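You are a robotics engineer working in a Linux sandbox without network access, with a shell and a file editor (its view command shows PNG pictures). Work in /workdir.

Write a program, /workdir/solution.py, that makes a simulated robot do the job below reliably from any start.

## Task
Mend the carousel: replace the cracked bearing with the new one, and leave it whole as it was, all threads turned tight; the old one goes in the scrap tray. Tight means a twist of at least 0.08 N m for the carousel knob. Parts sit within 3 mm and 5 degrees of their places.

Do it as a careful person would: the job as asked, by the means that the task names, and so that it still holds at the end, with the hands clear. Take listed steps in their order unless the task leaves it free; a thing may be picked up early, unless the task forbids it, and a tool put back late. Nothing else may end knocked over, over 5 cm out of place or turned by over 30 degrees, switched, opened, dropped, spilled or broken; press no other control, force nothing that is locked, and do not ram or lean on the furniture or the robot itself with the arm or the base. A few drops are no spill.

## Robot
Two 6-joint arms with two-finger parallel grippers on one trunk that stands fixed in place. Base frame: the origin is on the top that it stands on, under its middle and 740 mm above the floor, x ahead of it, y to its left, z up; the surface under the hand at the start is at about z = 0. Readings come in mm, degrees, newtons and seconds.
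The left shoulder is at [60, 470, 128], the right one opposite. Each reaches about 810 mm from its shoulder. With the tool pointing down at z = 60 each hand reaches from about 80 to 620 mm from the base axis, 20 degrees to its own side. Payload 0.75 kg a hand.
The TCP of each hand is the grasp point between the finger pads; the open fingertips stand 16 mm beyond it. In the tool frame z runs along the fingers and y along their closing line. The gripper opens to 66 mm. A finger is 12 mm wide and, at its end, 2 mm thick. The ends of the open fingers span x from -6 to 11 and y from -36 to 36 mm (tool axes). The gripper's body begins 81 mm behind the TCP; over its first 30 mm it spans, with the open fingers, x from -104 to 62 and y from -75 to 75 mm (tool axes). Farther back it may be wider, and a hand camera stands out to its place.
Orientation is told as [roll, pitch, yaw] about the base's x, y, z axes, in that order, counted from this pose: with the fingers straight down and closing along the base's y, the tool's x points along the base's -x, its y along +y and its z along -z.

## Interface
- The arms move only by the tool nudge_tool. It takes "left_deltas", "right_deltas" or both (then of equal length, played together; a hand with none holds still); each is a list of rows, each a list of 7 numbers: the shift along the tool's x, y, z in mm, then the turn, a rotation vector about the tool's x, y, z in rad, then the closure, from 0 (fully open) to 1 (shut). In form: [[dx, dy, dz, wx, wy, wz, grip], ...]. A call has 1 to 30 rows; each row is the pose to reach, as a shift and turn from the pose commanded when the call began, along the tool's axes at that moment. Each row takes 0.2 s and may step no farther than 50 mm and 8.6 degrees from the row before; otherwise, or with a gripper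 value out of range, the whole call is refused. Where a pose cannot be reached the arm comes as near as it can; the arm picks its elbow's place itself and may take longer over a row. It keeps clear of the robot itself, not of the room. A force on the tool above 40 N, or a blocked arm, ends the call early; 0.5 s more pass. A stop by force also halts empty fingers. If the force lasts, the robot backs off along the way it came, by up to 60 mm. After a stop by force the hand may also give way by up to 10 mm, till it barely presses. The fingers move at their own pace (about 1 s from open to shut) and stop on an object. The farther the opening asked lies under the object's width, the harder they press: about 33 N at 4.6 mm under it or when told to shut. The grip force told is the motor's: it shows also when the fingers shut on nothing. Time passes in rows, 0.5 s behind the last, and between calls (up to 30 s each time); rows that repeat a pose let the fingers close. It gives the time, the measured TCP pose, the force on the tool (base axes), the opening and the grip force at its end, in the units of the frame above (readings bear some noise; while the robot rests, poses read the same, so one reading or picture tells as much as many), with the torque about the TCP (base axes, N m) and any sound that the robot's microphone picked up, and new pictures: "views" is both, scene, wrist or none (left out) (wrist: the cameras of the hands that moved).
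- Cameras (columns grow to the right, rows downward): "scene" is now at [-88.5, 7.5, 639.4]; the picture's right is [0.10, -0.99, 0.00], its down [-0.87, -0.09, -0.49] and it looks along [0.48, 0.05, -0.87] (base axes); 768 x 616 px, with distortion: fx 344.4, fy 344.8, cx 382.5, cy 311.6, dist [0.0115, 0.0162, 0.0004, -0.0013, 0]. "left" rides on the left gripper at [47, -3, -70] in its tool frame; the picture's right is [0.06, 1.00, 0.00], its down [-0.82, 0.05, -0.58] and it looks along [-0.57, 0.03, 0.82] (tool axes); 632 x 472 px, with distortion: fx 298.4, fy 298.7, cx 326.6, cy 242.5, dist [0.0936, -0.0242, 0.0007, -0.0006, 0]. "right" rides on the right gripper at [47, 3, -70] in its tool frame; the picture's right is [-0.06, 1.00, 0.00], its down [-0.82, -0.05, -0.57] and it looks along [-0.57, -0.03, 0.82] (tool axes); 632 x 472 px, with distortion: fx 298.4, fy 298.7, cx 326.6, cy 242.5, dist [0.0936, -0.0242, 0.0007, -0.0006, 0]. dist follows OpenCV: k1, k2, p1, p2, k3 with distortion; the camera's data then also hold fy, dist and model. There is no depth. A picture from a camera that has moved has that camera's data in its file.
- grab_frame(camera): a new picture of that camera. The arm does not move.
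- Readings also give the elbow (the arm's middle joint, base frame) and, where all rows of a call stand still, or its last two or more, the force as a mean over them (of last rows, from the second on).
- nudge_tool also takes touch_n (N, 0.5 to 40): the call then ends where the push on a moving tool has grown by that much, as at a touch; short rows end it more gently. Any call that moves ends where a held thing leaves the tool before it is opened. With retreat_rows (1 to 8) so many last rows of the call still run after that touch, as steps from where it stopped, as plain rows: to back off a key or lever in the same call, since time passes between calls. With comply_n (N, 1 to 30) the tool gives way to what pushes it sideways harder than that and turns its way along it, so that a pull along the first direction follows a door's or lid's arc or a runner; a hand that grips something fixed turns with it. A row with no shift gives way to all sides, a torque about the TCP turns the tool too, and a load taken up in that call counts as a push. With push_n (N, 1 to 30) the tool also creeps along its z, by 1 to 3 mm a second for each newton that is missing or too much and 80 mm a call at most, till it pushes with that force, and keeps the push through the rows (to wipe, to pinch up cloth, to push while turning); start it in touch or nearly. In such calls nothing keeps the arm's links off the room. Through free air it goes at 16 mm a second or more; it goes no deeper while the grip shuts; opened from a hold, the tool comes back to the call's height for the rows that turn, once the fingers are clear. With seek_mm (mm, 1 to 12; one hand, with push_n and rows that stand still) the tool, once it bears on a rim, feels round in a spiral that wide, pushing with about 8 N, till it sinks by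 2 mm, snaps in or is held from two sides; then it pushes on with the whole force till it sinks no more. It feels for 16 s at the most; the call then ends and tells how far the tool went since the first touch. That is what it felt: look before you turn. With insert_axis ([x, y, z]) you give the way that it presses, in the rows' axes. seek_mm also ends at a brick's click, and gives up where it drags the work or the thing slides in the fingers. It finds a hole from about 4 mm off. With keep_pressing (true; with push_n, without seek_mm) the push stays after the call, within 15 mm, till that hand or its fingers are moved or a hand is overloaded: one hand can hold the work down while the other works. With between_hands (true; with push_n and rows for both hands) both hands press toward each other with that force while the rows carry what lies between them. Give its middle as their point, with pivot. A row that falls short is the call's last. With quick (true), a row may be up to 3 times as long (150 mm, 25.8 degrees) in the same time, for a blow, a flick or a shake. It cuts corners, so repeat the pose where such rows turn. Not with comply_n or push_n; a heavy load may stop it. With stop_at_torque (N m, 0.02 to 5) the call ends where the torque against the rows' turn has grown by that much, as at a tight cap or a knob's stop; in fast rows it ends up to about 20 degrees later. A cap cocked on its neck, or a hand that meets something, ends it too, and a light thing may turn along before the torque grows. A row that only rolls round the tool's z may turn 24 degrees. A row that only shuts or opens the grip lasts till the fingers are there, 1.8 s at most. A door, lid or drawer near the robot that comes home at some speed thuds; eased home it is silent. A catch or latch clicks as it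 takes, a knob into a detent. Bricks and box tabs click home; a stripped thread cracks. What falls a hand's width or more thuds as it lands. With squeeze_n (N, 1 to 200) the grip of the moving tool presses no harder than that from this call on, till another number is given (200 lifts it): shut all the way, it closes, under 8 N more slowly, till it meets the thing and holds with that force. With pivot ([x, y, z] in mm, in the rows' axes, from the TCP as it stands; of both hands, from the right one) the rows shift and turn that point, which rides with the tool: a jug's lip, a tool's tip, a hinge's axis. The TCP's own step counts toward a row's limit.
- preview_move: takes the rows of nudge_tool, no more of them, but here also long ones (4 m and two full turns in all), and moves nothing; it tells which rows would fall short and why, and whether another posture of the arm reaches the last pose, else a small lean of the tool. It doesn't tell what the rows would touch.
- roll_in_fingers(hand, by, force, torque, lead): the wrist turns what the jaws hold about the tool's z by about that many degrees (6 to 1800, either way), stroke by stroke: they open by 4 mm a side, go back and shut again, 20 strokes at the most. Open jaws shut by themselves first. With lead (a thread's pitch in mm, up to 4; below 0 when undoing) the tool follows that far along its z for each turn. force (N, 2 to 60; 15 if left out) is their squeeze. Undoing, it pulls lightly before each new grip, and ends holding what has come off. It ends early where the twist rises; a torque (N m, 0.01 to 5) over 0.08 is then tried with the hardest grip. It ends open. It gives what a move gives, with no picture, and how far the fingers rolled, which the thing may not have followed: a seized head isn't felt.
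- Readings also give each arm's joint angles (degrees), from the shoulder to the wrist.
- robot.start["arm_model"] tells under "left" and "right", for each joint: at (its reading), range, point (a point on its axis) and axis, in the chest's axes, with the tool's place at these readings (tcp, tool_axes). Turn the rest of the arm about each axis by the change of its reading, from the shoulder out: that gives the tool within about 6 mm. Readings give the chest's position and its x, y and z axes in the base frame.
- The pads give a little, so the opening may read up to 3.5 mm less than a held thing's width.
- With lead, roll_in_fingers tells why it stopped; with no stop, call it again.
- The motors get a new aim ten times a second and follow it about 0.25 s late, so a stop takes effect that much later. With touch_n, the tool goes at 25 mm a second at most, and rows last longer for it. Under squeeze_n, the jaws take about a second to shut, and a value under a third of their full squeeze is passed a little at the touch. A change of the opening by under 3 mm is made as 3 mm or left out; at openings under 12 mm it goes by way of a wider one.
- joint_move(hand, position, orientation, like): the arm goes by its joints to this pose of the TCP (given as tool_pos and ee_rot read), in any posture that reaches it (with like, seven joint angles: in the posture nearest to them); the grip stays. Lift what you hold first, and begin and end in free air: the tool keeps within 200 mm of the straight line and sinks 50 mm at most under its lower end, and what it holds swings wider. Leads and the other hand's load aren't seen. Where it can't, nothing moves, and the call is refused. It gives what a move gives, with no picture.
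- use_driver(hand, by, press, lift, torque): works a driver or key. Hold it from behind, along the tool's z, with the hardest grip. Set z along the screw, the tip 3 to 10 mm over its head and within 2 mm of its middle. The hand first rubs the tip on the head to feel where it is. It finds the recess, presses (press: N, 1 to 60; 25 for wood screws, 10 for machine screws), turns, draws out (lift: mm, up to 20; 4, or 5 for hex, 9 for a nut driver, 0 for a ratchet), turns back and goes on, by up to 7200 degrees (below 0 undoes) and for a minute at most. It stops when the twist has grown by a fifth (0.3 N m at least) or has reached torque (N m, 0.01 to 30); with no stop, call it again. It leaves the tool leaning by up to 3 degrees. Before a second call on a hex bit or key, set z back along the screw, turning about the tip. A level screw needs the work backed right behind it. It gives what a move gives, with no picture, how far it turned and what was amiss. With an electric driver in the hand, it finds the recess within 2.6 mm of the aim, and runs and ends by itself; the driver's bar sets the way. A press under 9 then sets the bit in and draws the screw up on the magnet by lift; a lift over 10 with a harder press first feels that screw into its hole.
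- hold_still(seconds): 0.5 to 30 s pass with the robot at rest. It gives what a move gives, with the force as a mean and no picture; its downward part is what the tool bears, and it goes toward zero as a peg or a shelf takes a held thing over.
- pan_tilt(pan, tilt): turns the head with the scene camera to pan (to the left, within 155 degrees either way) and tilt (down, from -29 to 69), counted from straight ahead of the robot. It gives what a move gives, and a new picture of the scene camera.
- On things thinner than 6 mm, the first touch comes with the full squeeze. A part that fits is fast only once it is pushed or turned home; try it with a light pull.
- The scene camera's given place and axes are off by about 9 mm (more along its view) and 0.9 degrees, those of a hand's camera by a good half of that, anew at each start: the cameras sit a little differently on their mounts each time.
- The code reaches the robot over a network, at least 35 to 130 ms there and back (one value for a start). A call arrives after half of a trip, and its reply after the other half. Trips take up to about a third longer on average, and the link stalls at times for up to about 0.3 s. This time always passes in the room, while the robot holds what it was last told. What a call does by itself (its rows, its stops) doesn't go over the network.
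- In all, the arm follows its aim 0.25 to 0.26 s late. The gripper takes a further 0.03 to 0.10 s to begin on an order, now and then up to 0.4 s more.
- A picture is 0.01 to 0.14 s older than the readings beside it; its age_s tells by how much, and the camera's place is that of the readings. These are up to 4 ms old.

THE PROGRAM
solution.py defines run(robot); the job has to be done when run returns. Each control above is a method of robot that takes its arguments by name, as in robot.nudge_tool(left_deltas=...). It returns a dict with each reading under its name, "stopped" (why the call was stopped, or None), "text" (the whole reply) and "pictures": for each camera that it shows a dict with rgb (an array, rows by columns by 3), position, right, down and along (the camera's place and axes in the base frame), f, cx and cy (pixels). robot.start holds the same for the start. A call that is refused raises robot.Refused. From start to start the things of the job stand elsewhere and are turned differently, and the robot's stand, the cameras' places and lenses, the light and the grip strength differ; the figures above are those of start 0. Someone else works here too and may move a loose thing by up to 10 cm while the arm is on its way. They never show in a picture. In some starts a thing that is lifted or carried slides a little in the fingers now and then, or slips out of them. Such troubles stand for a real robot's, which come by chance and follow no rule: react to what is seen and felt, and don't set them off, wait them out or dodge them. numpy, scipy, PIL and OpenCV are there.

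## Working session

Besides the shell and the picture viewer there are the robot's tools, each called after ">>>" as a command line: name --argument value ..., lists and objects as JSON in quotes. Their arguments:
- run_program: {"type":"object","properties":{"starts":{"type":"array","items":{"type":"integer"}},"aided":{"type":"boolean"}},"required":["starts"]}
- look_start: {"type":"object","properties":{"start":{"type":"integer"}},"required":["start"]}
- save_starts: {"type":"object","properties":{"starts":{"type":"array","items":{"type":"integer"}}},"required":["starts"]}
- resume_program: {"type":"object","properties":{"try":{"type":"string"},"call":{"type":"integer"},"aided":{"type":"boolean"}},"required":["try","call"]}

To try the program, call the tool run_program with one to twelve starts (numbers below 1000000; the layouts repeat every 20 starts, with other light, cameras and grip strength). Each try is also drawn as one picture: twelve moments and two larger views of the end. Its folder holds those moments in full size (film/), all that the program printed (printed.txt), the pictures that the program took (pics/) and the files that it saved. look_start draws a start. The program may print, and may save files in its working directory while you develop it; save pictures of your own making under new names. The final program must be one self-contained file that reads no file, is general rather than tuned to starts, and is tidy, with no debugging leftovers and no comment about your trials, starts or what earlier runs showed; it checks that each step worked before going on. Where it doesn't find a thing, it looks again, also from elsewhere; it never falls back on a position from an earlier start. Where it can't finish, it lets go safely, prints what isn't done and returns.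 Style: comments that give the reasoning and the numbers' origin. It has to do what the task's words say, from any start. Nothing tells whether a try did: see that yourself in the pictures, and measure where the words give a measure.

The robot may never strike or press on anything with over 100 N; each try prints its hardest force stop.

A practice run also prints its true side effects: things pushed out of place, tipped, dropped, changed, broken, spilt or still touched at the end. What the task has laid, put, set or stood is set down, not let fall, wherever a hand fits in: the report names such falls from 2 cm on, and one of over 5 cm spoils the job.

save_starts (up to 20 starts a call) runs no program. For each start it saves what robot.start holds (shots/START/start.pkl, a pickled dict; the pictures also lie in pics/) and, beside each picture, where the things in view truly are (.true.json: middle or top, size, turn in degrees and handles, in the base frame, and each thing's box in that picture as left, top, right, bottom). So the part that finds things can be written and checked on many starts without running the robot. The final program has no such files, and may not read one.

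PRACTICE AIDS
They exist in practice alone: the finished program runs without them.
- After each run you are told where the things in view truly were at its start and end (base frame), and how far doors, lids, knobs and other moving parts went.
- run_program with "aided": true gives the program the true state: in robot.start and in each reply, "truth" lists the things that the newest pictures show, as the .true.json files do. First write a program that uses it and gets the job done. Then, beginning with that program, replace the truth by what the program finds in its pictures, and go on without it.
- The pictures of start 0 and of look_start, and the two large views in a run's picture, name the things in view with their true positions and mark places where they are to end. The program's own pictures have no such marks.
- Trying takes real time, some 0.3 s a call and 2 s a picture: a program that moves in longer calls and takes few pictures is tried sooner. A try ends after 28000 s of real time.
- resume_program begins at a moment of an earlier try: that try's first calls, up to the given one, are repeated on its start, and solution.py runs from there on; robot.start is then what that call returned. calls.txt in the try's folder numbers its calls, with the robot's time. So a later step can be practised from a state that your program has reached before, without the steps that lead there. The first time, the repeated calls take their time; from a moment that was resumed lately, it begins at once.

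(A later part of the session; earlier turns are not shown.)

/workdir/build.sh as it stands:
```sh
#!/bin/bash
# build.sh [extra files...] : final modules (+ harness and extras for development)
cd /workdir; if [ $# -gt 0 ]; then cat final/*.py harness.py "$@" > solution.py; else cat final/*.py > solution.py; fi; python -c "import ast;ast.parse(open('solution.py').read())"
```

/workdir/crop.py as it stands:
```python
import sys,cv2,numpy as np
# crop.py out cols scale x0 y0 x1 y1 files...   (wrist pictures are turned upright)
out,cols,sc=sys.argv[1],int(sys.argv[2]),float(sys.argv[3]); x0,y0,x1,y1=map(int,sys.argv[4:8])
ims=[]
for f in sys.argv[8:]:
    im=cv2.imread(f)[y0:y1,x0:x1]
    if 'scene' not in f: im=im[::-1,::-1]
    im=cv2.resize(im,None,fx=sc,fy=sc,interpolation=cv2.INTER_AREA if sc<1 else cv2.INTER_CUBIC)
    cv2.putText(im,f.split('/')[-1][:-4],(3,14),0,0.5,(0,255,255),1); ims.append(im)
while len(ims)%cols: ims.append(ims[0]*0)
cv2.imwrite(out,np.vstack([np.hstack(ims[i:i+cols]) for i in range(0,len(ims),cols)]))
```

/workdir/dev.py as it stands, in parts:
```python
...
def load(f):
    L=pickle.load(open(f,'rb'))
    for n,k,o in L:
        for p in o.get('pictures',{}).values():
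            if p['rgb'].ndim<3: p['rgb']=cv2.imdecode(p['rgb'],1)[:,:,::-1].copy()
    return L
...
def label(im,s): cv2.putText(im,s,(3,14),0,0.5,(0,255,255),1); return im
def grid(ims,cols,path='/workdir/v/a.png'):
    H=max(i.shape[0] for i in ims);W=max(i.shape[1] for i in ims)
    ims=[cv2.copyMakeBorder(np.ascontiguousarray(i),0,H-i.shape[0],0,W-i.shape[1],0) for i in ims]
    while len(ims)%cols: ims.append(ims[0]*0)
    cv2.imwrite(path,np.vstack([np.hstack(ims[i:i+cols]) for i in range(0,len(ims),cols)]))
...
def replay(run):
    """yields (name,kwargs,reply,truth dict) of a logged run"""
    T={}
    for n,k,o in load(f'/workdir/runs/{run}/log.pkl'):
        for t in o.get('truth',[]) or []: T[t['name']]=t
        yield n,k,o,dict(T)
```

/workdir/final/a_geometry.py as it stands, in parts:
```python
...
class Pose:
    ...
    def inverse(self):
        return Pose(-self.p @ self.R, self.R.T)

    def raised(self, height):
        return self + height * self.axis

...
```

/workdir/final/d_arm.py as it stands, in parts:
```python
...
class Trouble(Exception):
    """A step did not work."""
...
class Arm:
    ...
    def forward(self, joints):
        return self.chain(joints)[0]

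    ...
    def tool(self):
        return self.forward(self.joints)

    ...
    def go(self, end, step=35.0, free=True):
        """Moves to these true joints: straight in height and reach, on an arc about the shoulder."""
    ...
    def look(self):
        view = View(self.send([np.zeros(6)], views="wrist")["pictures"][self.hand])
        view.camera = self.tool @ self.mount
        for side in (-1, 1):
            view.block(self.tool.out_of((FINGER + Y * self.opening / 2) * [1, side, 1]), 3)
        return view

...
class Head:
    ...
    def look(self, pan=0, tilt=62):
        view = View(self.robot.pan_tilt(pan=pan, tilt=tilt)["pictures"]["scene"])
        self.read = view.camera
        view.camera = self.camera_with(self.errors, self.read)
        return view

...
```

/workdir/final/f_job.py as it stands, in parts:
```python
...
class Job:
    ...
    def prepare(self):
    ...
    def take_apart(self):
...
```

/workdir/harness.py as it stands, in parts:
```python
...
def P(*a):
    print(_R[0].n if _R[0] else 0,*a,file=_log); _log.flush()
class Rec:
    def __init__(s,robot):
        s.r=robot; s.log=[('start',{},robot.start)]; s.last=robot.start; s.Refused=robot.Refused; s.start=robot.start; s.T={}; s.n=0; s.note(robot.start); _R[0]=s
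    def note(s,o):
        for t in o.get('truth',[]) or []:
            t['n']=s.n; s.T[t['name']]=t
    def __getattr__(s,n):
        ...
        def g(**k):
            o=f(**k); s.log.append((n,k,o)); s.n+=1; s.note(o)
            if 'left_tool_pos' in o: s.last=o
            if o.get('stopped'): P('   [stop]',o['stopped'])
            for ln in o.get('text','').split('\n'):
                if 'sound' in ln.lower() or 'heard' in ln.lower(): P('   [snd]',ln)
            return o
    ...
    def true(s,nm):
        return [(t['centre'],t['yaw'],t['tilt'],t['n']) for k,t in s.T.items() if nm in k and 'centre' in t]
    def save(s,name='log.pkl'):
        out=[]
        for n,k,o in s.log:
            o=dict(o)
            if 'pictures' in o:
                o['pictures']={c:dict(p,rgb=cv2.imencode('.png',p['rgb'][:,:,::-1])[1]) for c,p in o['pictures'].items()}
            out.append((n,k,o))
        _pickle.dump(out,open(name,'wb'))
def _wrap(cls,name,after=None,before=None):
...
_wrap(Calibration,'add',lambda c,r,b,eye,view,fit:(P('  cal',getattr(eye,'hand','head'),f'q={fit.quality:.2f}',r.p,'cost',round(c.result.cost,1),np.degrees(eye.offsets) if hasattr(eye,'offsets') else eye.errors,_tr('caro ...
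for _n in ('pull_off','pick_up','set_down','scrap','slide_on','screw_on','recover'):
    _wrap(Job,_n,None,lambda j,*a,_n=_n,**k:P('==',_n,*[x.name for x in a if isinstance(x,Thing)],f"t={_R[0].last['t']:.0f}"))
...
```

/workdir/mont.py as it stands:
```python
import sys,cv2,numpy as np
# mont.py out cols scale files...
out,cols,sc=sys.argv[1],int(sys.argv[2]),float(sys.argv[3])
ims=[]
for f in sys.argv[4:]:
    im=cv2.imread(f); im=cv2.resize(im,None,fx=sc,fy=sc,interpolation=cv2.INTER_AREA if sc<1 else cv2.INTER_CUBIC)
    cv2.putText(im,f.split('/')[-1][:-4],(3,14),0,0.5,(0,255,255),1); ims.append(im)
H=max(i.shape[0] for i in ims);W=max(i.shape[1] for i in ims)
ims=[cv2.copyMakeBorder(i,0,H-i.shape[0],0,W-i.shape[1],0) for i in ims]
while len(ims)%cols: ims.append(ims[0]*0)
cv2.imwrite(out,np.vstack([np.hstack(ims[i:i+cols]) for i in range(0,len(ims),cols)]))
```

```bash
cd /workdir && cat runs/011_start10/dev.txt | cut -c1-220
```

```text
7   cal head q=0.80 [238.18  44.1    0.  ] cost 3.4 [-0.08 -1.62 -7.53  0.01  0.02 -0.01] [([250.0, 50.0, 79.0], -90.0, 0, 3)]
9   cal right q=0.81 [242.11  51.65   0.  ] cost 4.9 [ 0.06 -0.42 -0.27  2.02 -0.4   0.52] [([250.0, 50.0, 79.0], -90.0, 0, 9)]
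11   cal right q=0.83 [247.69  52.03   0.  ] cost 6.6 [ 0.37 -0.43 -0.09  0.98 -1.02  2.58] [([250.0, 50.0, 79.0], -90.0, 0, 11)]
13   cal right q=0.81 [247.64  51.89   0.  ] cost 7.2 [ 0.37 -0.42 -0.11  1.13 -0.91  2.7 ] [([250.0, 50.0, 79.0], -90.0, 0, 13)]
15   cal right q=0.84 [247.66  51.96   0.  ] cost 7.3 [ 0.37 -0.41 -0.11  1.16 -0.92  2.72] [([250.0, 50.0, 79.0], -90.0, 0, 15)]
18   cal left q=0.78 [250.68  50.72   0.  ] cost 8.3 [ 0.23 -0.29 -0.18  1.63  0.79 -1.32] [([250.0, 50.0, 79.0], -90.0, 0, 18)]
20   cal left q=0.77 [248.76  49.78   0.  ] cost 11.4 [-0.78 -0.38 -0.11  2.75  0.73 -4.52] [([250.0, 50.0, 79.0], -90.0, 0, 20)]
22   cal left q=0.79 [248.82  49.74   0.  ] cost 11.5 [-0.78 -0.37 -0.09  2.83  0.68 -4.48] [([250.0, 50.0, 79.0], -90.0, 0, 22)]
24   cal left q=0.80 [248.78  49.72   0.  ] cost 12.1 [-0.8  -0.4  -0.05  2.86  0.59 -4.44] [([250.0, 50.0, 79.0], -90.0, 0, 24)]
26   cal left q=0.84 [250.13  48.68   0.  ] cost 13.9 [-0.94 -0.14 -0.27  2.91  0.56 -4.46] [([250.0, 50.0, 79.0], -90.0, 0, 26)]
29   cal left q=0.90 [250.29  48.5    0.  ] cost 15.7 [-0.99 -0.05 -0.41  2.92  0.68 -4.52] [([250.0, 50.0, 79.0], -90.0, 0, 29)]
32   spot ring dish [260. 330.   0.]
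32   spot earring disc [310. 190.   0.]
32   spot walnut collar [220. 230.   0.]
32   spot carousel knob [410. 100.   0.]
32   spot spacer sleeve [-50. 270.   0.]
32 [('carousel', array([250.29,  48.5 ,   0.  ]), [([250.0, 50.0, 162.0], -90.0, 0, 32), ([250.0, 50.0, 79.0], -90.0, 0, 30)]), ('scrap tray', array([ 262.53, -113.68,   -4.41]), [([262.0, -114.0, 15.0], -99.0, 0, 29)]),
32 == pull_off carousel knob t=86
35   sight l carousel q=0.76 [250.07  48.67   0.29] d [-0.22  0.17  0.29] lean [ 0.03 -0.06] sd [0.1  0.14 0.13] [([250.0, 50.0, 79.0], -90.0, 0, 35)]
37   sight l carousel q=0.86 [250.94  48.41   0.26] d [ 0.87 -0.27 -0.03] lean [-0.34 -0.12] sd [0.17 0.17 0.13] [([250.0, 50.0, 79.0], -90.0, 0, 37)]
39   sight l carousel q=0.85 [250.77  48.68   0.59] d [-0.17  0.27  0.33] lean [-0.3  -0.21] sd [0.14 0.14 0.08] [([250.0, 50.0, 79.0], -90.0, 0, 39)]
40   settle 1 [-0.38  0.16  1.04] [ 0.21 -0.17  0.  ] q [67. 21. 73. -3. 86.  4.]
43   roll 150 False w 46.0 [249.63  48.12 169.5 ] T [-0.03, -0.03, 0.03] F [ 1.9 -3.7  0.4]
45   roll -300 False w 25.8 [250.13  48.71 170.41] T [0.02, 0.01, -0.09] F [ 2.  -1.1  0.2]
48   comes_off False -0.1
50   roll 300 False w 45.8 [248.    48.92 169.91] T [-0.07, 0.06, 0.01] F [ 0.   0.3 -0.7]
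52   roll -300 False w 25.8 [250.96  53.07 170.81] T [0.01, 0.17, -0.06] F [0.5 4.3 0.2]
55   comes_off False -0.1
57   roll 300 False w 46.0 [247.4   49.01 171.33] T [0.0, -0.05, 0.05] F [ 0.2  0.  -0.7]
59   roll -300 False w 25.6 [250.97  51.61 171.98] T [-0.03, 0.21, -0.07] F [ 0.3  2.2 -0.7]
62   comes_off False -0.1
64   roll 300 False w 45.8 [248.79  49.23 172.4 ] T [-0.07, -0.02, 0.06] F [ 0.9 -1.3 -0.9]
66   roll -300 False w 25.8 [251.17  51.51 172.87] T [0.02, 0.16, -0.08] F [2.2 0.1 0.6]
69   comes_off False 0.1
71   roll 300 False w 46.0 [249.09  48.85 173.48] T [-0.09, -0.02, 0.05] F [ 0.9 -1.2 -0.8]
73   roll -300 False w 25.6 [250.87  51.12 173.78] T [-0.05, 0.2, -0.04] F [0.3 3.2 0. ]
76   comes_off False -0.0
78   roll 300 False w 45.8 [248.7   48.45 174.2 ] T [-0.02, -0.06, 0.07] F [ 0.5 -2.2 -0.4]
80   roll -300 False w 25.8 [250.79  50.21 174.72] T [0.06, 0.27, -0.1] F [ 1.6 -0.9  0.8]
83   comes_off False -0.0
85   roll 300 False w 46.0 [248.28  49.13 175.32] T [0.05, 0.0, 0.03] F [ 0.9 -1.9  0.4]
87   roll -300 False w 25.6 [250.77  50.83 175.99] T [0.03, 0.16, -0.07] F [1.6 1.8 0.5]
90   comes_off False -0.0
92   roll 300 False w 45.8 [247.78  48.55 176.22] T [-0.01, 0.01, 0.06] F [ 0.6 -1.5 -0.8]
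94   roll -300 False w 25.8 [250.96  51.14 176.67] T [0.02, -0.03, -0.04] F [ 1.5  0.5 -0.9]
97   comes_off True 10.4
98   lift [0.68 1.18 0.3 ] F [-2.7  4.5 -3. ]
99   hold carousel knob w 25.8 q [0.91 0.86] in [-0.45 -0.   -1.05] [array([ 1.18, -0.07,  1.03]), array([ 0.88, -0.05,  1.14])] [-0.6, -1.7] at [250.38  50.6  188.49] [([250.0, 51.0, 200.0], 128.0, 1, 99)]
99 == set_down carousel knob t=203
103   hold carousel knob w 25.8 q [0.89 0.88] in [ 0.73 -0.07 -0.02] [array([-0.02, -0.01,  0.08]), array([-0.07,  0.  ,  0.14])] [0.0, -0.1] at [409.35  97.13  23.11] [([409.0, 99.0, 35.0], -23.0, 1, 103)]
105   settle 2 [ 0.63 -0.39 -0.46] [-0.19 -0.24  0.  ] q [ 48.  38.  73.  -3.  70. -16.]
108   lower True at [409.9  100.17   1.23] aim [410.  100.   -2.5] F [-2.4  0.1 11.9]
112   sight l carousel knob q=0.91 [410.17  99.81   0.73] d [ 0.27 -0.36  0.73] lean [0.01 0.04] sd [0.17 0.19 0.38] [([410.0, 101.0, 13.0], -23.0, 0, 112)]
112 == pull_off walnut collar t=229
116   sight l carousel q=0.76 [250.88  51.4    0.22] d [ 0.11  2.72 -0.37] lean [ 0.21 -0.27] sd [0.11 0.15 0.14] [([251.0, 53.0, 79.0], -88.0, 0, 116)]
119   sight l carousel q=0.68 [251.34  50.48  -0.12] d [ 0.46 -0.91 -0.34] lean [-0.09  0.19] sd [0.2  0.29 0.15] [([251.0, 53.0, 79.0], -88.0, 0, 119)]
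121   sight l carousel q=0.66 [251.03  51.29   0.38] d [-0.31  0.81  0.5 ] lean [ 0.02 -0.12] sd [0.13 0.18 0.07] [([251.0, 53.0, 79.0], -88.0, 0, 121)]
124   settle 3 [-0.22 -0.76 -0.48] [-0.   -0.01 -0.  ] q [ 66.   5. 101.  -3.  48.   4.]
126   lift [-0.46 -0.39 -1.87] F [ 0.2  0.1 -1.9]
127   hold walnut collar w 26.6 q [0.68 0.68 0.68 0.71] in [-1.7   0.   -1.36] [array([ 0.1 , -0.07,  0.42]), array([ 0.12, -0.06,  0.43])] [1.2, 1.3] at [250.62  50.46 168.81] [([250.0, 52.0, 174.0], -87.0, 0, 127)]
127 == set_down walnut collar t=252
131   hold walnut collar w 26.6 q [0.7 0.7] in [-1.6  -0.07 -0.93] [array([-0.  ,  0.01,  0.04]), array([0.01, 0.02, 0.03])] [0.1, 0.1] at [218.49 229.14  18.94] [([218.0, 231.0, 25.0], -78.0, 1, 131)]
132   settle 1 [0.63 0.9  0.84] [-0.03  0.02 -0.  ] q [ 58. -10. 151.  -3.  13.   5.]
136   lower True at [222.17 226.38   0.74] aim [220. 230.  -5.] F [-4.8  4.6 17.2]
140   sight l walnut collar q=0.68 [221.73 226.41  -0.27] d [-0.45  0.03 -0.27] lean [-0.28  0.01] sd [0.23 0.34 0.39] [([221.0, 228.0, 6.0], -76.0, 0, 140)]
140 == pull_off earring disc t=269
144   sight l carousel q=0.73 [250.82  51.14   0.45] d [-0.21 -0.15  0.07] lean [0.36 0.05] sd [0.11 0.15 0.14] [([251.0, 53.0, 79.0], -88.0, 0, 144)]
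147   sight l carousel q=0.71 [251.64  50.79  -0.03] d [ 0.81 -0.35 -0.48] lean [-0.36  0.44] sd [0.2  0.22 0.09] [([251.0, 53.0, 79.0], -88.0, 0, 147)]
149   sight l carousel q=0.73 [251.69  50.99   0.23] d [0.05 0.2  0.26] lean [-0.33  0.5 ] sd [0.13 0.16 0.05] [([251.0, 53.0, 79.0], -88.0, 0, 149)]
152   settle 3 [0.23 0.04 0.72] [-0.3  -0.12 -0.  ] q [ 67.   6. 104.  -3.  44.   5.]
154   lift [ 0.57  0.99 -4.35] F [-0.2 -0.2 -3. ]
155   hold earring disc w 25.1 q [0.71 0.71] in [-2.79 -0.   -2.25] [array([-0.22, -0.  , -0.1 ]), array([-0.22, -0.01, -0.1 ])] [-0.1, -0.1] at [251.35  53.37 166.37] [([252.0, 54.0, 178.0], -87.0, 0, 155)]
155 == set_down earring disc t=293
159   hold earring disc w 25.1 q [0.77 0.78] in [-3.01 -0.   -2.34] [array([-0.03, -0.08,  0.04]), array([-0.03, -0.08,  0.04])] [-0.0, -0.0] at [310.75 191.6   18.6 ] [([311.0, 192.0, 30.0], -69.0, 1, 159)]
160   settle 1 [ 0.9   0.34 -0.51] [-0.01 -0.07 -0.  ] q [ 49.   4. 132.  -3.  20.   5.]
164   lower True at [312.42 186.2    0.4 ] aim [310. 190.  -5.] F [-1.1  2.   9.3]
168   sight l earring disc q=0.84 [312.65 186.24   0.47] d [0.23 0.04 0.47] lean [-0.39  0.42] sd [0.07 0.05 0.08] [([312.0, 187.0, 12.0], -68.0, 0, 168)]
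168 == pull_off spacer sleeve t=310
172   sight l carousel q=0.81 [251.2   51.42   0.38] d [-0.48  0.43  0.15] lean [ 0.01 -0.14] sd [0.11 0.18 0.18] [([251.0, 53.0, 79.0], -88.0, 0, 172)]
175   sight l carousel q=0.78 [251.31  51.67   0.34] d [ 0.1   0.25 -0.04] lean [ 0.04 -0.23] sd [0.07 0.1  0.07] [([251.0, 53.0, 79.0], -88.0, 0, 175)]
177   sight l carousel q=0.77 [250.89  51.93   0.6 ] d [-0.42  0.26  0.26] lean [ 0.06 -0.21] sd [0.05 0.08 0.05] [([251.0, 53.0, 79.0], -88.0, 0, 177)]
179   settle 2 [-0.13 -0.48 -0.34] [-0.19  0.15  0.  ] q [ 67.   8. 106.  -3.  40.   5.]
181   lift [ 1.89  0.86 -2.01] F [-0.7  0.1 -2.8]
182   hold spacer sleeve w 16.0 q [0.84 0.83] in [ 1.01 -0.   -0.61] [array([-0.84,  0.06,  0.79]), array([-0.93,  0.08,  0.85])] [-1.3, -1.5] at [252.95  52.15 169.  ] [([253.0, 53.0, 185.0], -88.0, 0, 182)]
182 == set_down spacer sleeve t=332
186   hold spacer sleeve w 16.0 q [0.79 0.79] in [0.17 0.06 0.18] [array([-0.  , -0.12, -0.03]), array([-0.01, -0.14, -0.01])] [0.0, 0.0] at [-48.18 270.34  17.14] [([-49.0, 272.0, 35.0], -141.0, 1, 186)]
187   settle 1 [ 1.57 -0.58 -0.71] [-0.02 -0.03 -0.  ] q [120. -25. 158.  -2.  22.   4.]
191   lower True at [-52.69 266.72  -0.28] aim [-50. 270.  -5.] F [ 2.4  1.9 14. ]
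195   sight l spacer sleeve q=0.84 [-52.18 267.21  -0.69] d [ 0.51  0.48 -0.69] lean [0.29 0.31] sd [0.15 0.27 0.39] [([-53.0, 269.0, 17.0], -142.0, 0, 195)]
195 == pull_off ring dish t=352
199   sight l carousel q=0.83 [251.05  51.6    0.39] d [ 0.16 -0.33 -0.22] lean [ 0.06 -0.16] sd [0.11 0.2  0.19] [([251.0, 53.0, 79.0], -88.0, 0, 199)]
202   sight l carousel q=0.81 [250.8   51.79   0.43] d [-0.25  0.19  0.05] lean [ 0.05 -0.17] sd [0.05 0.08 0.06] [([251.0, 53.0, 79.0], -88.0, 0, 202)]
204   sight l carousel q=0.81 [251.53  52.08   0.53] d [0.72 0.3  0.09] lean [-0.04 -0.11] sd [0.03 0.05 0.04] [([251.0, 53.0, 79.0], -88.0, 0, 204)]
205   settle 1 [-0.18  0.3  -0.33] [-0.16  0.27  0.  ] q [ 67.  11. 109.  -3.  35.   5.]
207   lift [ 0.74  1.92 -5.42] F [ 0.6 -0.1 -4.1]
208   hold ring dish w 25.3 q [0.78 0.78] in [ 0.99 -0.   -0.41] [array([-0.46, -0.1 ,  0.22]), array([-0.47, -0.09,  0.22])] [-0.5, -0.5] at [252.23  53.59 165.5 ] [([253.0, 54.0, 180.0], -87.0, 0, 208)]
208 == set_down ring dish t=375
212   hold ring dish w 25.3 q [0.79 0.79] in [ 0.52 -0.1  -0.19] [array([ 0.02,  0.02, -0.01]), array([ 0.01,  0.02, -0.01])] [-0.0, -0.0] at [262.26 331.84  18.58] [([262.0, 333.0, 32.0], -57.0, 0, 212)]
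213   settle 1 [ 0.83 -0.1   1.03] [-0.3  -0.03  0.  ] q [ 36. -21. 156.  -4.  20.   5.]
216   lower True at [262.39 327.22   1.02] aim [260.  330.   -2.5] F [-4.   2.9 13. ]
220   sight l ring dish q=0.85 [261.82 326.82   0.93] d [-0.57 -0.41  0.93] lean [-0.28  0.11] sd [0.07 0.05 0.05] [([262.0, 328.0, 15.0], -57.0, 0, 220)]
222 == pull_off cracked bearing t=398
225   sight r carousel q=0.85 [251.17  50.6    1.51] d [-0.35 -1.48  0.98] lean [-0.12  0.18] sd [0.12 0.23 0.32] [([251.0, 53.0, 79.0], -88.0, 0, 225)]
228   sight r carousel q=0.85 [252.17  51.57   0.31] d [ 1.    0.97 -1.2 ] lean [ 0.   -0.31] sd [0.05 0.09 0.05] [([251.0, 53.0, 79.0], -88.0, 0, 228)]
230   sight r carousel q=0.79 [252.46  51.3    1.01] d [ 0.28 -0.27  0.7 ] lean [-0.04 -0.45] sd [0.03 0.05 0.03] [([251.0, 53.0, 79.0], -88.0, 0, 230)]
234   settle 4 [ 0.25 -0.58 -0.46] [0.   0.27 0.  ] q [ 70.  24. 104.  -3.   9.  -1.]
236    [stop] stopped in row 13 (right hand): the arm was blocked; the commanded pose is now the measured one
236 Traceback (most recent call last):
  File "solution.py", line 1116, in run
    j=Job(r); j.prepare(); P([(t.name,t.pose.p,r.true(t.name)) for t in j.standing()]); j.take_apart(); j.switch_to(None); j.head.look()
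                                                                                        ~~~~~~~~~~~~^^
  File "solution.py", line 1031, in take_apart
    self.scrap(arm, self.pull_off(arm, part))
                    ~~~~~~~~~~~~~^^^^^^^^^^^
  File "solution.py", line 1075, in g
    r=f(self,*a,**k)
  File "solution.py", line 970, in pull_off
    self.lift(arm, pose, held, SPINDLE_TOP + 12 - part.seat)
    ~~~~~~~~~^^^^^^^^^^^^^^^^^^^^^^^^^^^^^^^^^^^^^^^^^^^^^^^
  File "solution.py", line 1075, in g
    r=f(self,*a,**k)
  File "solution.py", line 953, in lift
    arm.go(arm.inverse(pose.raised(height), arm.aim, held, spin=True), step=12, free=False)
    ~~~~~~^^^^^^^^^^^^^^^^^^^^^^^^^^^^^^^^^^^^^^^^^^^^^^^^^^^^^^^^^^^^^^^^^^^^^^^^^^^^^^^^^
  File "solution.py", line 562, in go
    self.follow(path, free)
    ~~~~~~~~~~~^^^^^^^^^^^^
  File "solution.py", line 573, in follow
    self.play(aims + aims[-1:])
    ~~~~~~~~~^^^^^^^^^^^^^^^^^^
  File "solution.py", line 547, in play
    raise Trouble(f"the {self.hand} arm was stopped: {stopped}")
<run_path>.Trouble: the right arm was stopped: stopped in row 13 (right hand): the arm was blocked; the commanded pose is now the measured one
```

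View /workdir/runs/011_start10/film.png

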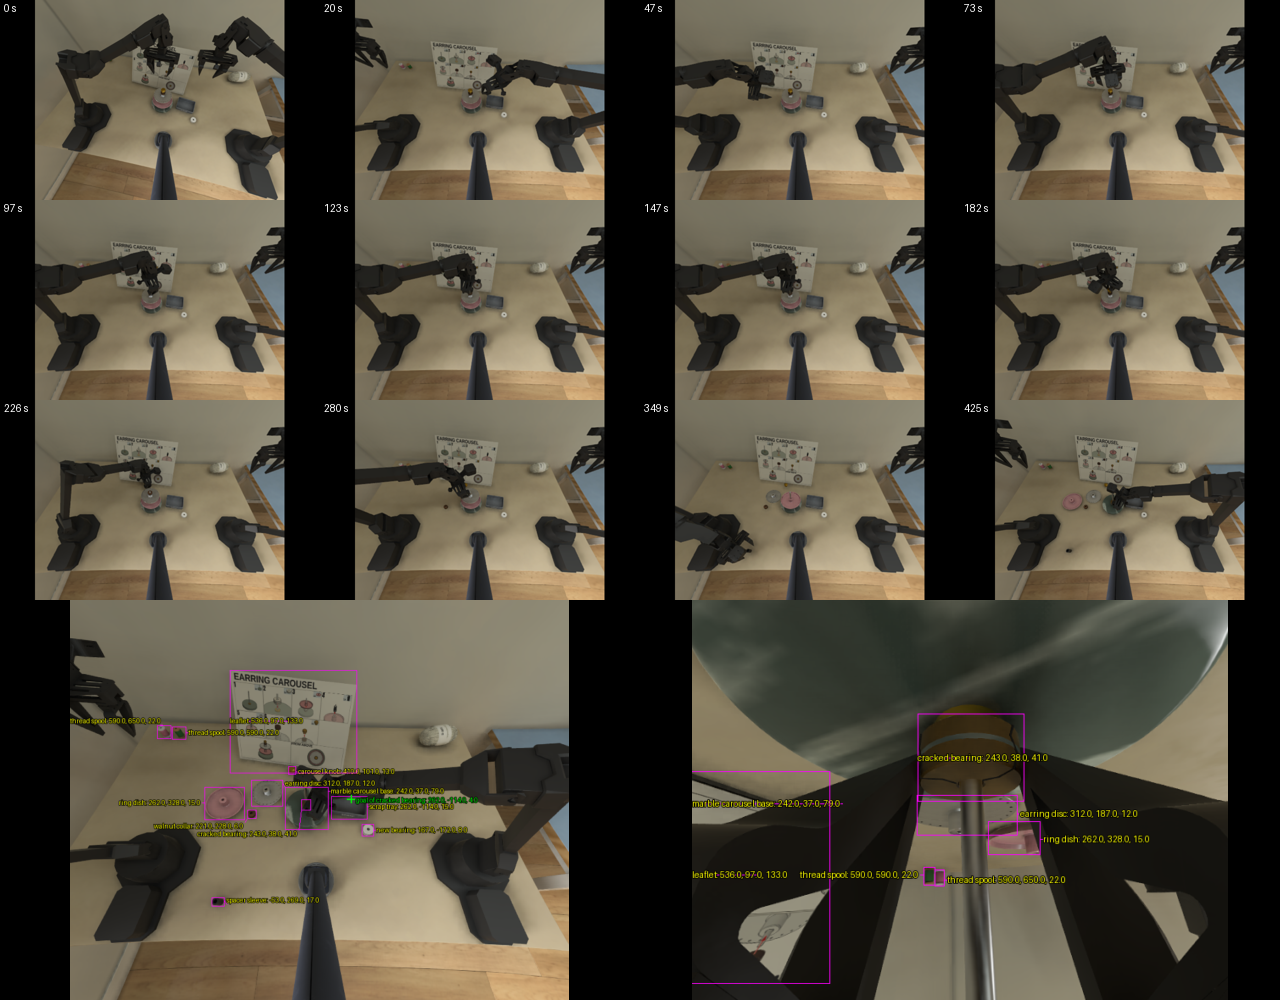

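```bash
cd /workdir && cat > t/show.py <<'E'
from dev import *
run,a,b=sys.argv[1],int(sys.argv[2]),int(sys.argv[3]); full=len(sys.argv)>4
L=pickle.load(open(f'runs/{run}/log.pkl','rb'))
for i in range(a,min(b+1,len(L))):
    n,k,o=L[i]; h='left' if 'left_deltas' in k or k.get('hand')=='left' else 'right'
    if h+'_tool_pos' not in o: print(i,n,k); continue
    rows=k.get(h+'_deltas',[])
    print(i,n,h[0],len(rows),np.round(rows[-1],2) if rows else '',{x:y for x,y in k.items() if 'deltas' not in x},'t',o['t'],o[h+'_tool_pos'],o[h+'_ee_rot'],'F',o[h+'_ft_force'],'T',o[h+'_ft_torque'],'w',o[h+'_gripper_width'],'q',o[h+'_joint angles'],o['stopped'] or '')
    if full: print(o['text'][:900]); print(np.round(rows,3))
    if 'truth' in o and o.get('pictures'): print('      ',[(t['name'].split()[-1],t['centre'],t['tilt']) for t in o['truth'] if 'centre' in t and ('bearing' in t['name'] or 'base' in t['name'])])
E
./py t/show.py 011_start10 231 235; ./py t/show.py 011_start10 236 236 1; ./py - <<'E'
from dev import *
for i,(n,k,o,T) in enumerate(replay('011_start10')):
    if 'leaflet' in T and T['leaflet']['n']==i and i<130: print(i,T['leaflet']['centre'],end='; ')
E
python mont.py v/a.png 2 0.7 runs/011_start10/fits/0228* runs/011_start10/fits/0230* runs/011_start10/fits/0103* runs/011_start10/fits/0121*
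```

```text
231 nudge_tool r 2 [-1.05 -0.36 14.45  0.   -0.    0.    0.  ] {} t 413.8 [249.9, 45.4, 44.7] [-2.7, -43.0, 73.9] F [-2.3, -4.4, 1.3] T [-0.09, 0.04, -0.04] w 65.9 q [69.7, 24.3, 0.0, 104.0, 1.1, 8.7, -4.2] 
232 nudge_tool r 8 [ 8.75  0.49  0.53 -0.    0.02 -0.    0.  ] {} t 416.0 [249.7, 46.6, 45.7] [-2.7, -42.9, 74.0] F [-0.3, 1.2, 2.5] T [-0.06, 0.05, -0.01] w 65.9 q [69.8, 24.4, 0.0, 103.7, 0.7, 9.1, -3.9] 
233 nudge_tool r 8 [-0.76 -0.18 -0.26  0.   -0.    0.    0.  ] {} t 418.2 [249.7, 46.7, 45.3] [-2.9, -43.1, 74.0] F [0.6, 1.3, 1.0] T [-0.08, 0.06, -0.01] w 65.9 q [69.9, 24.4, 0.0, 103.9, -1.1, 8.5, -1.9] 
234 nudge_tool r 8 [-0.11 -0.37 -0.28  0.    0.   -0.01  0.  ] {} t 420.5 [250.7, 45.9, 46.1] [-4.0, -43.0, 75.1] F [0.8, 0.5, 2.1] T [-0.04, 0.04, 0.04] w 65.9 q [69.9, 24.3, 0.0, 103.8, -3.0, 8.8, -0.9] 
235 nudge_tool r 1 [0. 0. 0. 0. 0. 0. 1.] {'squeeze_n': 25} t 422.1 [250.9, 45.4, 45.1] [-3.7, -42.8, 75.3] F [-1.4, -3.9, 3.9] T [-0.11, -0.22, -0.15] w 34.6 q [69.6, 24.3, 0.0, 103.8, 1.2, 9.0, -5.4] 
236 nudge_tool r 20 [-108.02   -9.34 -111.19    0.01   -0.03    0.      1.  ] {} t 425.2 [243.8, 31.4, 47.3] [-2.4, -33.1, 74.0] F [-2.9, -5.7, 2.9] T [-0.25, 0.08, 0.01] w 34.6 q [69.9, 23.5, 0.0, 99.9, -0.2, 23.5, -3.3] stopped in row 13 (right hand): the arm was blocked; the commanded pose is now the measured one
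t: 425.2
left_tool_pos: [294.8, 477.4, 297.5]
left_ee_rot: [2.6, -0.5, 4.3]
left_ft_force: [0.8, 0.3, 0.6]
left_ft_torque: [0.01, 0.06, 0.02]
left_gripper_width: 65.9
left_grasp_force: 0.1
left_joint angles: [0.4, -22.2, 0.0, 99.0, -2.7, 103.0, 4.0]
left_elbow: [1.9, 469.9, 428.3]
right_tool_pos: [243.8, 31.4, 47.3]
right_ee_rot: [-2.4, -33.1, 74.0]
right_ft_force: [-2.9, -5.7, 2.9]
right_ft_torque: [-0.25, 0.08, 0.01]
right_gripper_width: 34.6
right_grasp_force: 24.1
right_joint angles: [69.9, 23.5, 0.0, 99.9, -0.2, 23.5, -3.3]
right_elbow: [119.9, -307.0, 378.9]
right joints allow a turn about the tool's z of: [180.0, -170.0]
chest position: [0.0, 0.1, 127.9]
chest axes: [[1.0, 0.0, 0.0], [0.0, 1.0, 0.0], [0.0, 0.0, 1.0]]
head pan, tilt: [0.0, 62.0]
stops so far: 1
stopped in row 13 (right hand): the arm was blocked; the commanded pose is now the measured one
[[  -7.02   -0.82   -6.89    0.     -0.01    0.      1.  ]
 [ -18.48   -1.63  -10.11    0.     -0.03    0.      1.  ]
 [ -21.55   -1.89  -13.55    0.     -0.03    0.      1.  ]
 [ -25.73   -2.25  -18.25    0.     -0.03    0.      1.  ]
 [ -30.91   -2.7   -24.06    0.     -0.03    0.      1.  ]
 [ -36.94   -3.22  -30.83    0.     -0.03    0.      1.  ]
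 [ -43.65   -3.8   -38.38    0.     -0.03    0.      1.  ]
 [ -50.86   -4.42  -46.5     0.01   -0.03    0.      1.  ]
 [ -58.37   -5.07  -54.97    0.01   -0.03    0.      1.  ]
 [ -65.97   -5.72  -63.55    0.01   -0.03    0.      1.  ]
 [ -73.46   -6.37  -72.01    0.01   -0.03    0.      1.  ]
 [ -80.63   -6.98  -80.13    0.01   -0.03    0.      1.  ]
 [ -87.29   -7.56  -87.67    0.01   -0.03    0.      1.  ]
 [ -93.26   -8.07  -94.44    0.01   -0.03    0.      1.  ]
 [ -98.38   -8.51 -100.25    0.01   -0.03    0.      1.  ]
 [-102.51   -8.86 -104.94    0.01   -0.03    0.      1.  ]
 [-105.54   -9.12 -108.38    0.01   -0.03    0.      1.  ]
 [-107.39   -9.28 -110.48    0.01   -0.03    0.      1.  ]
 [-108.02   -9.34 -111.19    0.01   -0.03    0.      1.  ]
 [-108.02   -9.34 -111.19    0.01   -0.03    0.      1.  ]]
0 [471.0, 104.0, 133.0]; 1 [471.0, 104.0, 133.0]; 2 [471.0, 104.0, 133.0]; 3 [471.0, 104.0, 133.0]; 8 [471.0, 104.0, 133.0]; 9 [471.0, 104.0, 133.0]; 10 [471.0, 104.0, 133.0]; 11 [471.0, 104.0, 133.0]; 12 [471.0, 104.0, 133.0]; 13 [471.0, 104.0, 133.0]; 14 [471.0, 104.0, 133.0]; 15 [471.0, 104.0, 133.0]; 17 [471.0, 104.0, 133.0]; 18 [471.0, 104.0, 133.0]; 19 [471.0, 104.0, 133.0]; 20 [471.0, 104.0, 133.0]; 21 [471.0, 104.0, 133.0]; 22 [471.0, 104.0, 133.0]; 23 [471.0, 104.0, 133.0]; 24 [471.0, 104.0, 133.0]; 25 [471.0, 104.0, 133.0]; 26 [471.0, 104.0, 133.0]; 27 [471.0, 104.0, 133.0]; 28 [471.0, 104.0, 133.0]; 29 [471.0, 104.0, 133.0]; 30 [471.0, 104.0, 133.0]; 34 [471.0, 104.0, 133.0]; 35 [471.0, 104.0, 133.0]; 36 [471.0, 104.0, 133.0]; 37 [471.0, 104.0, 133.0]; 38 [471.0, 104.0, 133.0]; 39 [471.0, 104.0, 133.0]; 40 [471.0, 104.0, 133.0]; 41 [471.0, 104.0, 133.0]; 42 [471.0, 104.0, 133.0]; 43 [471.0, 104.0, 133.0]; 44 [471.0, 104.0, 133.0]; 45 [471.0, 104.0,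 133.0]; 46 [471.0, 104.0, 133.0]; 47 [471.0, 104.0, 133.0]; 48 [471.0, 104.0, 133.0]; 49 [471.0, 104.0, 133.0]; 50 [471.0, 104.0, 133.0]; 51 [471.0, 104.0, 133.0]; 52 [471.0, 104.0, 133.0]; 53 [471.0, 104.0, 133.0]; 54 [471.0, 104.0, 133.0]; 55 [471.0, 104.0, 133.0]; 56 [471.0, 104.0, 133.0]; 57 [471.0, 104.0, 133.0]; 58 [471.0, 104.0, 133.0]; 59 [471.0, 104.0, 133.0]; 60 [471.0, 104.0, 133.0]; 61 [471.0, 104.0, 133.0]; 62 [471.0, 104.0, 133.0]; 63 [471.0, 104.0, 133.0]; 64 [471.0, 104.0, 133.0]; 65 [471.0, 104.0, 133.0]; 66 [471.0, 104.0, 133.0]; 67 [471.0, 104.0, 133.0]; 68 [471.0, 104.0, 133.0]; 69 [471.0, 104.0, 133.0]; 70 [471.0, 104.0, 133.0]; 71 [471.0, 104.0, 133.0]; 72 [471.0, 104.0, 133.0]; 73 [471.0, 104.0, 133.0]; 74 [471.0, 104.0, 133.0]; 75 [471.0, 104.0, 133.0]; 76 [471.0, 104.0, 133.0]; 77 [471.0, 104.0, 133.0]; 78 [471.0, 104.0, 133.0]; 79 [471.0, 104.0, 133.0]; 80 [471.0, 104.0, 133.0]; 81 [471.0, 104.0, 133.0]; 82 [471.0, 104.0, 133.0]; 83 [471.0, 104.0, 133.0]; 84 [471.0, 104.0, 133.0]; 85 [471.0, 104.0, 133.0]; 86 [471.0, 104.0, 133.0]; 87 [471.0, 104.0, 133.0]; 88 [471.0, 104.0, 133.0]; 89 [471.0, 104.0, 133.0]; 90 [471.0, 104.0, 133.0]; 91 [471.0, 104.0, 133.0]; 92 [471.0, 104.0, 133.0]; 93 [471.0, 104.0, 133.0]; 94 [471.0, 104.0, 133.0]; 95 [471.0, 104.0, 133.0]; 96 [471.0, 104.0, 133.0]; 97 [471.0, 104.0, 133.0]; 98 [471.0, 104.0, 133.0]; 99 [471.0, 104.0, 133.0]; 100 [471.0, 104.0, 133.0]; 101 [471.0, 104.0, 133.0]; 102 [514.0, 98.0, 133.0]; 103 [514.0, 98.0, 133.0]; 104 [524.0, 97.0, 133.0]; 105 [526.0, 97.0, 133.0]; 106 [527.0, 96.0, 133.0]; 107 [528.0, 96.0, 133.0]; 108 [528.0, 96.0, 133.0]; 109 [528.0, 96.0, 133.0]; 110 [536.0, 97.0, 133.0]; 111 [536.0, 97.0, 133.0]; 112 [536.0, 97.0, 133.0]; 113 [536.0, 97.0, 133.0]; 114 [536.0, 97.0, 133.0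]; 115 [536.0, 97.0, 133.0]; 116 [536.0, 97.0, 133.0]; 117 [536.0, 97.0, 133.0]; 118 [536.0, 97.0, 133.0]; 119 [536.0, 97.0, 133.0]; 120 [536.0, 97.0, 133.0]; 121 [536.0, 97.0, 133.0]; 122 [536.0, 97.0, 133.0]; 123 [536.0, 97.0, 133.0]; 124 [536.0, 97.0, 133.0]; 125 [536.0, 97.0, 133.0]; 126 [536.0, 97.0, 133.0]; 127 [536.0, 97.0, 133.0]; 128 [536.0, 97.0, 133.0]; 129 [536.0, 97.0, 133.0]; 
```

```bash
cd /workdir && python - <<'E'
s=open('harness.py').read()
s=s.replace('''    def __init__(s,robot):
        s.r=robot; s.log=[('start',{},robot.start)]; s.last=robot.start; s.Refused=robot.Refused; s.start=robot.start; s.T={}; s.n=0; s.note(robot.start); _R[0]=s
''','''    def __init__(s,robot,run=None,upto=0,replay=True):
        s.r=robot; s.old=_dev.load(f'/workdir/runs/{run}/log.pkl')[:upto+1] if run else [('start',{},robot.start)]
        s.log=s.old[:1] if replay else list(s.old); s.start=s.old[0][2]; s.last=s.log[-1][2]; s.Refused=robot.Refused; s.T={}; _R[0]=s
        for s.n,l in enumerate(s.log): s.note(l[2])
''')
s=s.replace("o=f(**k); s.log.append","o=s.old[s.n+1][2] if s.n+1<len(s.old) else f(**k); s.log.append")
s=s.replace("for _n in ('pull_off'",'''class _Pk(_pickle.Pickler):
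    def persistent_id(s,o): return 'robot' if isinstance(o,Rec) else next((k for k in ('BASE','BEARING','DISH','SPACER','DISC','COLLAR','KNOB','TRAY') if o is globals()[k]),None)
    def reducer_override(s,o):
        if type(o) in (Job,Arm,Head,Pose,Thing,Part,Carousel): return _dev.make,(type(o).__name__,),o.__dict__
        return NotImplemented
class _Up(_pickle.Unpickler):
    def persistent_load(s,k): return _R[0] if k=='robot' else globals()[k]
def snap(j):
    _os.makedirs('snap',exist_ok=True); _Pk(open(f'snap/{_R[0].n}.pkl','wb')).dump(j)
def resume(robot,run,n):
    r=Rec(robot,run,n,False); _dev.G=globals(); return r,_Up(open(f'/workdir/runs/{run}/snap/{n}.pkl','rb')).load()
_wrap(Job,'use',None,lambda j,*a:snap(j))
def brief(a):
    o=_R[0].last; h=a.hand; return f"tool {a.tool.p} aim {a.forward(a.aim).p} r {o[h+'_ee_rot']} F {o[h+'_ft_force']} T {o[h+'_ft_torque']} w {a.opening}"
for _n in ('pull_off\'''')
open('harness.py','w').write(s)
open('dev.py','a').write('''G={}
def make(name): return object.__new__(G[name])
''')
E
cat > exp/e10.py <<'E'
def run(robot):
    r=Rec(robot,'011_start10',235)
    try:
        j=Job(r); j.prepare()
        old=Job.lift
        def lift(self,arm,pose,held,height):
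            if r.n<235: return old(self,arm,pose,held,height)
            arm.look(); P(brief(arm),r.true('cracked'),r.true('base'))
            for h in (2,4,6,9,12,16,20,25,30):
                arm.go(arm.inverse(pose.raised(h), arm.aim, held, spin=True), step=12, free=False)
                arm.look(); P(h,brief(arm),r.true('cracked'),r.true('base'))
            j.head.look()
            raise Trouble('x')
        Job.lift=lift
        j.take_apart()
    except Exception:
        P(_tb.format_exc()[-300:])
    finally:
        r.save()
E
./build.sh exp/e10.py; tail -3 runs/011_start10/calls.txt | cut -c1-150
```

```text
234 420.5 s nudge_tool
235 422.1 s nudge_tool
236 425.2 s nudge_tool
```

>>> resume_program --try "011_start10" --call 235 --aided true

```text
start 10: the program ran to its end; ended at 453 s after 20 calls; force stops 0; side effects: ec worn is still touched; picture: runs/012_start10/film.png
truly, at the start (base frame, mm): new bearing middle [167.0, -172.0, 8.0], turned 136.0 degrees; ring dish middle [250.0, 50.0, 63.0], turned -90.0 degrees; earring disc middle [250.0, 50.0, 124.0], turned -90.0 degrees; walnut collar middle [250.0, 50.0, 142.0], turned -90.0 degrees; carousel knob middle [250.0, 50.0, 162.0], turned -90.0 degrees; scrap top [262.0, -114.0, 4.0], turned -99.0 degrees; marble carousel base middle [250.0, 50.0, 79.0], turned -90.0 degrees; leaflet middle [471.0, 104.0, 133.0], turned -96.0 degrees; scrap tray middle [262.0, -114.0, 15.0], turned -99.0 degrees
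truly, at the end (base frame, mm): new bearing middle [167.0, -172.0, 8.0], turned 136.0 degrees; ring dish middle [262.0, 328.0, 15.0], turned -57.0 degrees; spacer sleeve middle [-53.0, 269.0, 17.0], turned -142.0 degrees; earring disc middle [312.0, 187.0, 12.0], turned -68.0 degrees; walnut collar middle [221.0, 228.0, 6.0], turned -76.0 degrees; carousel knob middle [410.0, 101.0, 13.0], turned -23.0 degrees; cracked bearing middle [247.0, 45.0, 41.0], turned -88.0 degrees; scrap top [262.0, -114.0, 4.0], turned -99.0 degrees; marble carousel base middle [247.0, 45.0, 80.0], turned -88.0 degrees; scrap tray middle [262.0, -114.0, 15.0], turned -99.0 degrees; leaflet middle [536.0, 97.0, 133.0], turned -98.0 degrees; thread spool middle [590.0, 590.0, 22.0], turned -90.0 degrees; thread spool middle [590.0, 650.0, 22.0], turned -90.0 degrees
```

```bash
cd /workdir; tail -16 runs/012*/dev.txt | cut -c1-330
```

```text
242 6 tool [250.24  46.85  53.19] aim [250.99  47.03  58.85] r [-3.5, -42.0, 74.7] F [1.6, 1.0, -7.7] T [0.13, -0.08, 0.02] w 34.6 [([250.0, 52.0, 40.0], -88.0, 1, 242)] [([250.0, 52.0, 79.0], -88.0, 0, 242)]
244 9 tool [250.22  46.27  53.28] aim [250.99  47.01  61.85] r [-3.4, -41.7, 74.6] F [0.4, 2.0, -8.3] T [0.12, -0.1, 0.01] w 34.6 [([250.0, 52.0, 40.0], -88.0, 1, 244)] [([250.0, 52.0, 79.0], -88.0, 0, 244)]
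246 12 tool [249.9   45.99  53.26] aim [250.99  46.99  64.85] r [-3.6, -41.3, 75.0] F [2.7, 4.0, -9.2] T [0.13, -0.04, -0.01] w 34.6 [([250.0, 51.0, 40.0], -88.0, 1, 246)] [([250.0, 51.0, 79.0], -87.0, 0, 246)]
248 16 tool [249.19  44.92  53.43] aim [250.98  46.96  68.85] r [-3.4, -40.8, 74.9] F [2.0, 4.2, -11.3] T [0.11, -0.05, -0.02] w 34.6 [([249.0, 50.0, 40.0], -88.0, 1, 248)] [([249.0, 50.0, 79.0], -88.0, 0, 248)]
250 20 tool [248.33  43.06  53.38] aim [250.98  46.92  72.85] r [-3.5, -40.1, 75.1] F [2.5, 3.2, -12.1] T [0.04, -0.05, -0.01] w 34.6 [([248.0, 48.0, 40.0], -88.0, 1, 250)] [([249.0, 48.0, 79.0], -88.0, 0, 250)]
252 25 tool [247.37  41.6   53.63] aim [250.98  46.89  77.85] r [-3.4, -39.5, 75.0] F [2.2, 2.7, -14.1] T [0.07, -0.07, 0.01] w 34.6 [([248.0, 46.0, 40.0], -88.0, 1, 252)] [([248.0, 47.0, 79.0], -88.0, 0, 252)]
254 30 tool [246.63  39.64  53.78] aim [250.97  46.85  82.85] r [-3.3, -38.8, 75.0] F [1.2, 1.1, -15.3] T [0.05, -0.01, -0.02] w 34.6 [([247.0, 44.0, 41.0], -88.0, 2, 254)] [([247.0, 45.0, 79.0], -88.0, 0, 254)]
255 ution.py", line 1077, in g
    r=f(self,*a,**k)
  File "solution.py", line 970, in pull_off
    self.lift(arm, pose, held, SPINDLE_TOP + 12 - part.seat)
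    ~~~~~~~~~^^^^^^^^^^^^^^^^^^^^^^^^^^^^^^^^^^^^^^^^^^^^^^^
  File "solution.py", line 1141, in lift
    raise Trouble('x')
<run_path>.Trouble: x
```

```bash
cd /workdir
grep -n "tool \[" runs/012*/dev.txt | head -4 | cut -c1-260; ls runs/012_start10/pics; P=runs/012_start10/pics; python crop.py v/a.png 2 1.3 0 0 632 472 runs/011_start10/pics/228_right.png runs/011_start10/pics/230_right.png $(ls $P/*right.png | head -1) $(ls $P/*right.png | tail -1)
```

```text
106:236 tool [250.81  47.29  53.03] aim [250.97  47.01  53.38] r [-4.0, -42.9, 75.3] F [0.2, -2.0, 3.8] T [-0.06, 0.04, 0.01] w 34.6 [([251.0, 53.0, 40.0], -87.0, 0, 236)] [([251.0, 53.0, 79.0], -88.0, 0, 236)]
107:238 2 tool [250.48  47.22  53.11] aim [251.    47.06  54.85] r [-3.5, -42.4, 74.7] F [1.2, 0.4, -7.7] T [0.11, -0.11, -0.01] w 34.6 [([251.0, 53.0, 40.0], -88.0, 0, 238)] [([251.0, 53.0, 79.0], -88.0, 0, 238)]
108:240 4 tool [250.47  47.13  53.21] aim [250.99  47.05  56.85] r [-3.5, -42.3, 74.7] F [1.3, 2.5, -7.4] T [0.11, -0.06, 0.0] w 34.6 [([251.0, 53.0, 40.0], -88.0, 0, 240)] [([251.0, 53.0, 79.0], -88.0, 0, 240)]
109:242 6 tool [250.24  46.85  53.19] aim [250.99  47.03  58.85] r [-3.5, -42.0, 74.7] F [1.6, 1.0, -7.7] T [0.13, -0.08, 0.02] w 34.6 [([250.0, 52.0, 40.0], -88.0, 1, 242)] [([250.0, 52.0, 79.0], -88.0, 0, 242)]
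277_right.json
277_right.png
280_right.json
280_right.png
282_right.json
282_right.png
284_right.json
284_right.png
286_right.json
286_right.png
288_right.json
288_right.png
290_right.json
290_right.png
292_right.json
292_right.png
294_right.json
294_right.png
296_right.json
296_right.png
297_scene.json
297_scene.png[ WARN:0@0.010] global loadsave.cpp:275 findDecoder imread_('runs/011_start10/pics/228_right.png'): can't open/read file: check file path/integrity
Traceback (most recent call last):
  File "/workdir/crop.py", line 6, in <module>
    im=cv2.imread(f)[y0:y1,x0:x1]
       ~~~~~~~~~~~~~^^^^^^^^^^^^^
TypeError: 'NoneType' object is not subscriptable
```

```bash
cd /workdir && cat > t/pics.py <<'E'
from dev import *
# pics.py run cols scale [x0,y0,x1,y1] calls...
run,cols,sc=sys.argv[1],int(sys.argv[2]),float(sys.argv[3]); a=sys.argv[4:]
box=[int(x) for x in a.pop(0).split(',')] if ',' in a[0] else None
L=pickle.load(open(f'runs/{run}/log.pkl','rb')); ims=[]
for i in map(int,a):
    for c,p in L[i][2]['pictures'].items():
        im=cv2.imdecode(p['rgb'],1)
        if c!='scene': im=im[::-1,::-1]
        if box: im=im[box[1]:box[3],box[0]:box[2]]
        ims.append(label(cv2.resize(im,None,fx=sc,fy=sc,interpolation=cv2.INTER_CUBIC if sc>1 else cv2.INTER_AREA),f'{i} {c}'))
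grid(ims,cols)
E
./py t/pics.py 012_start10 2 1.3 228 230 236 254
```

```text
(no output)
```

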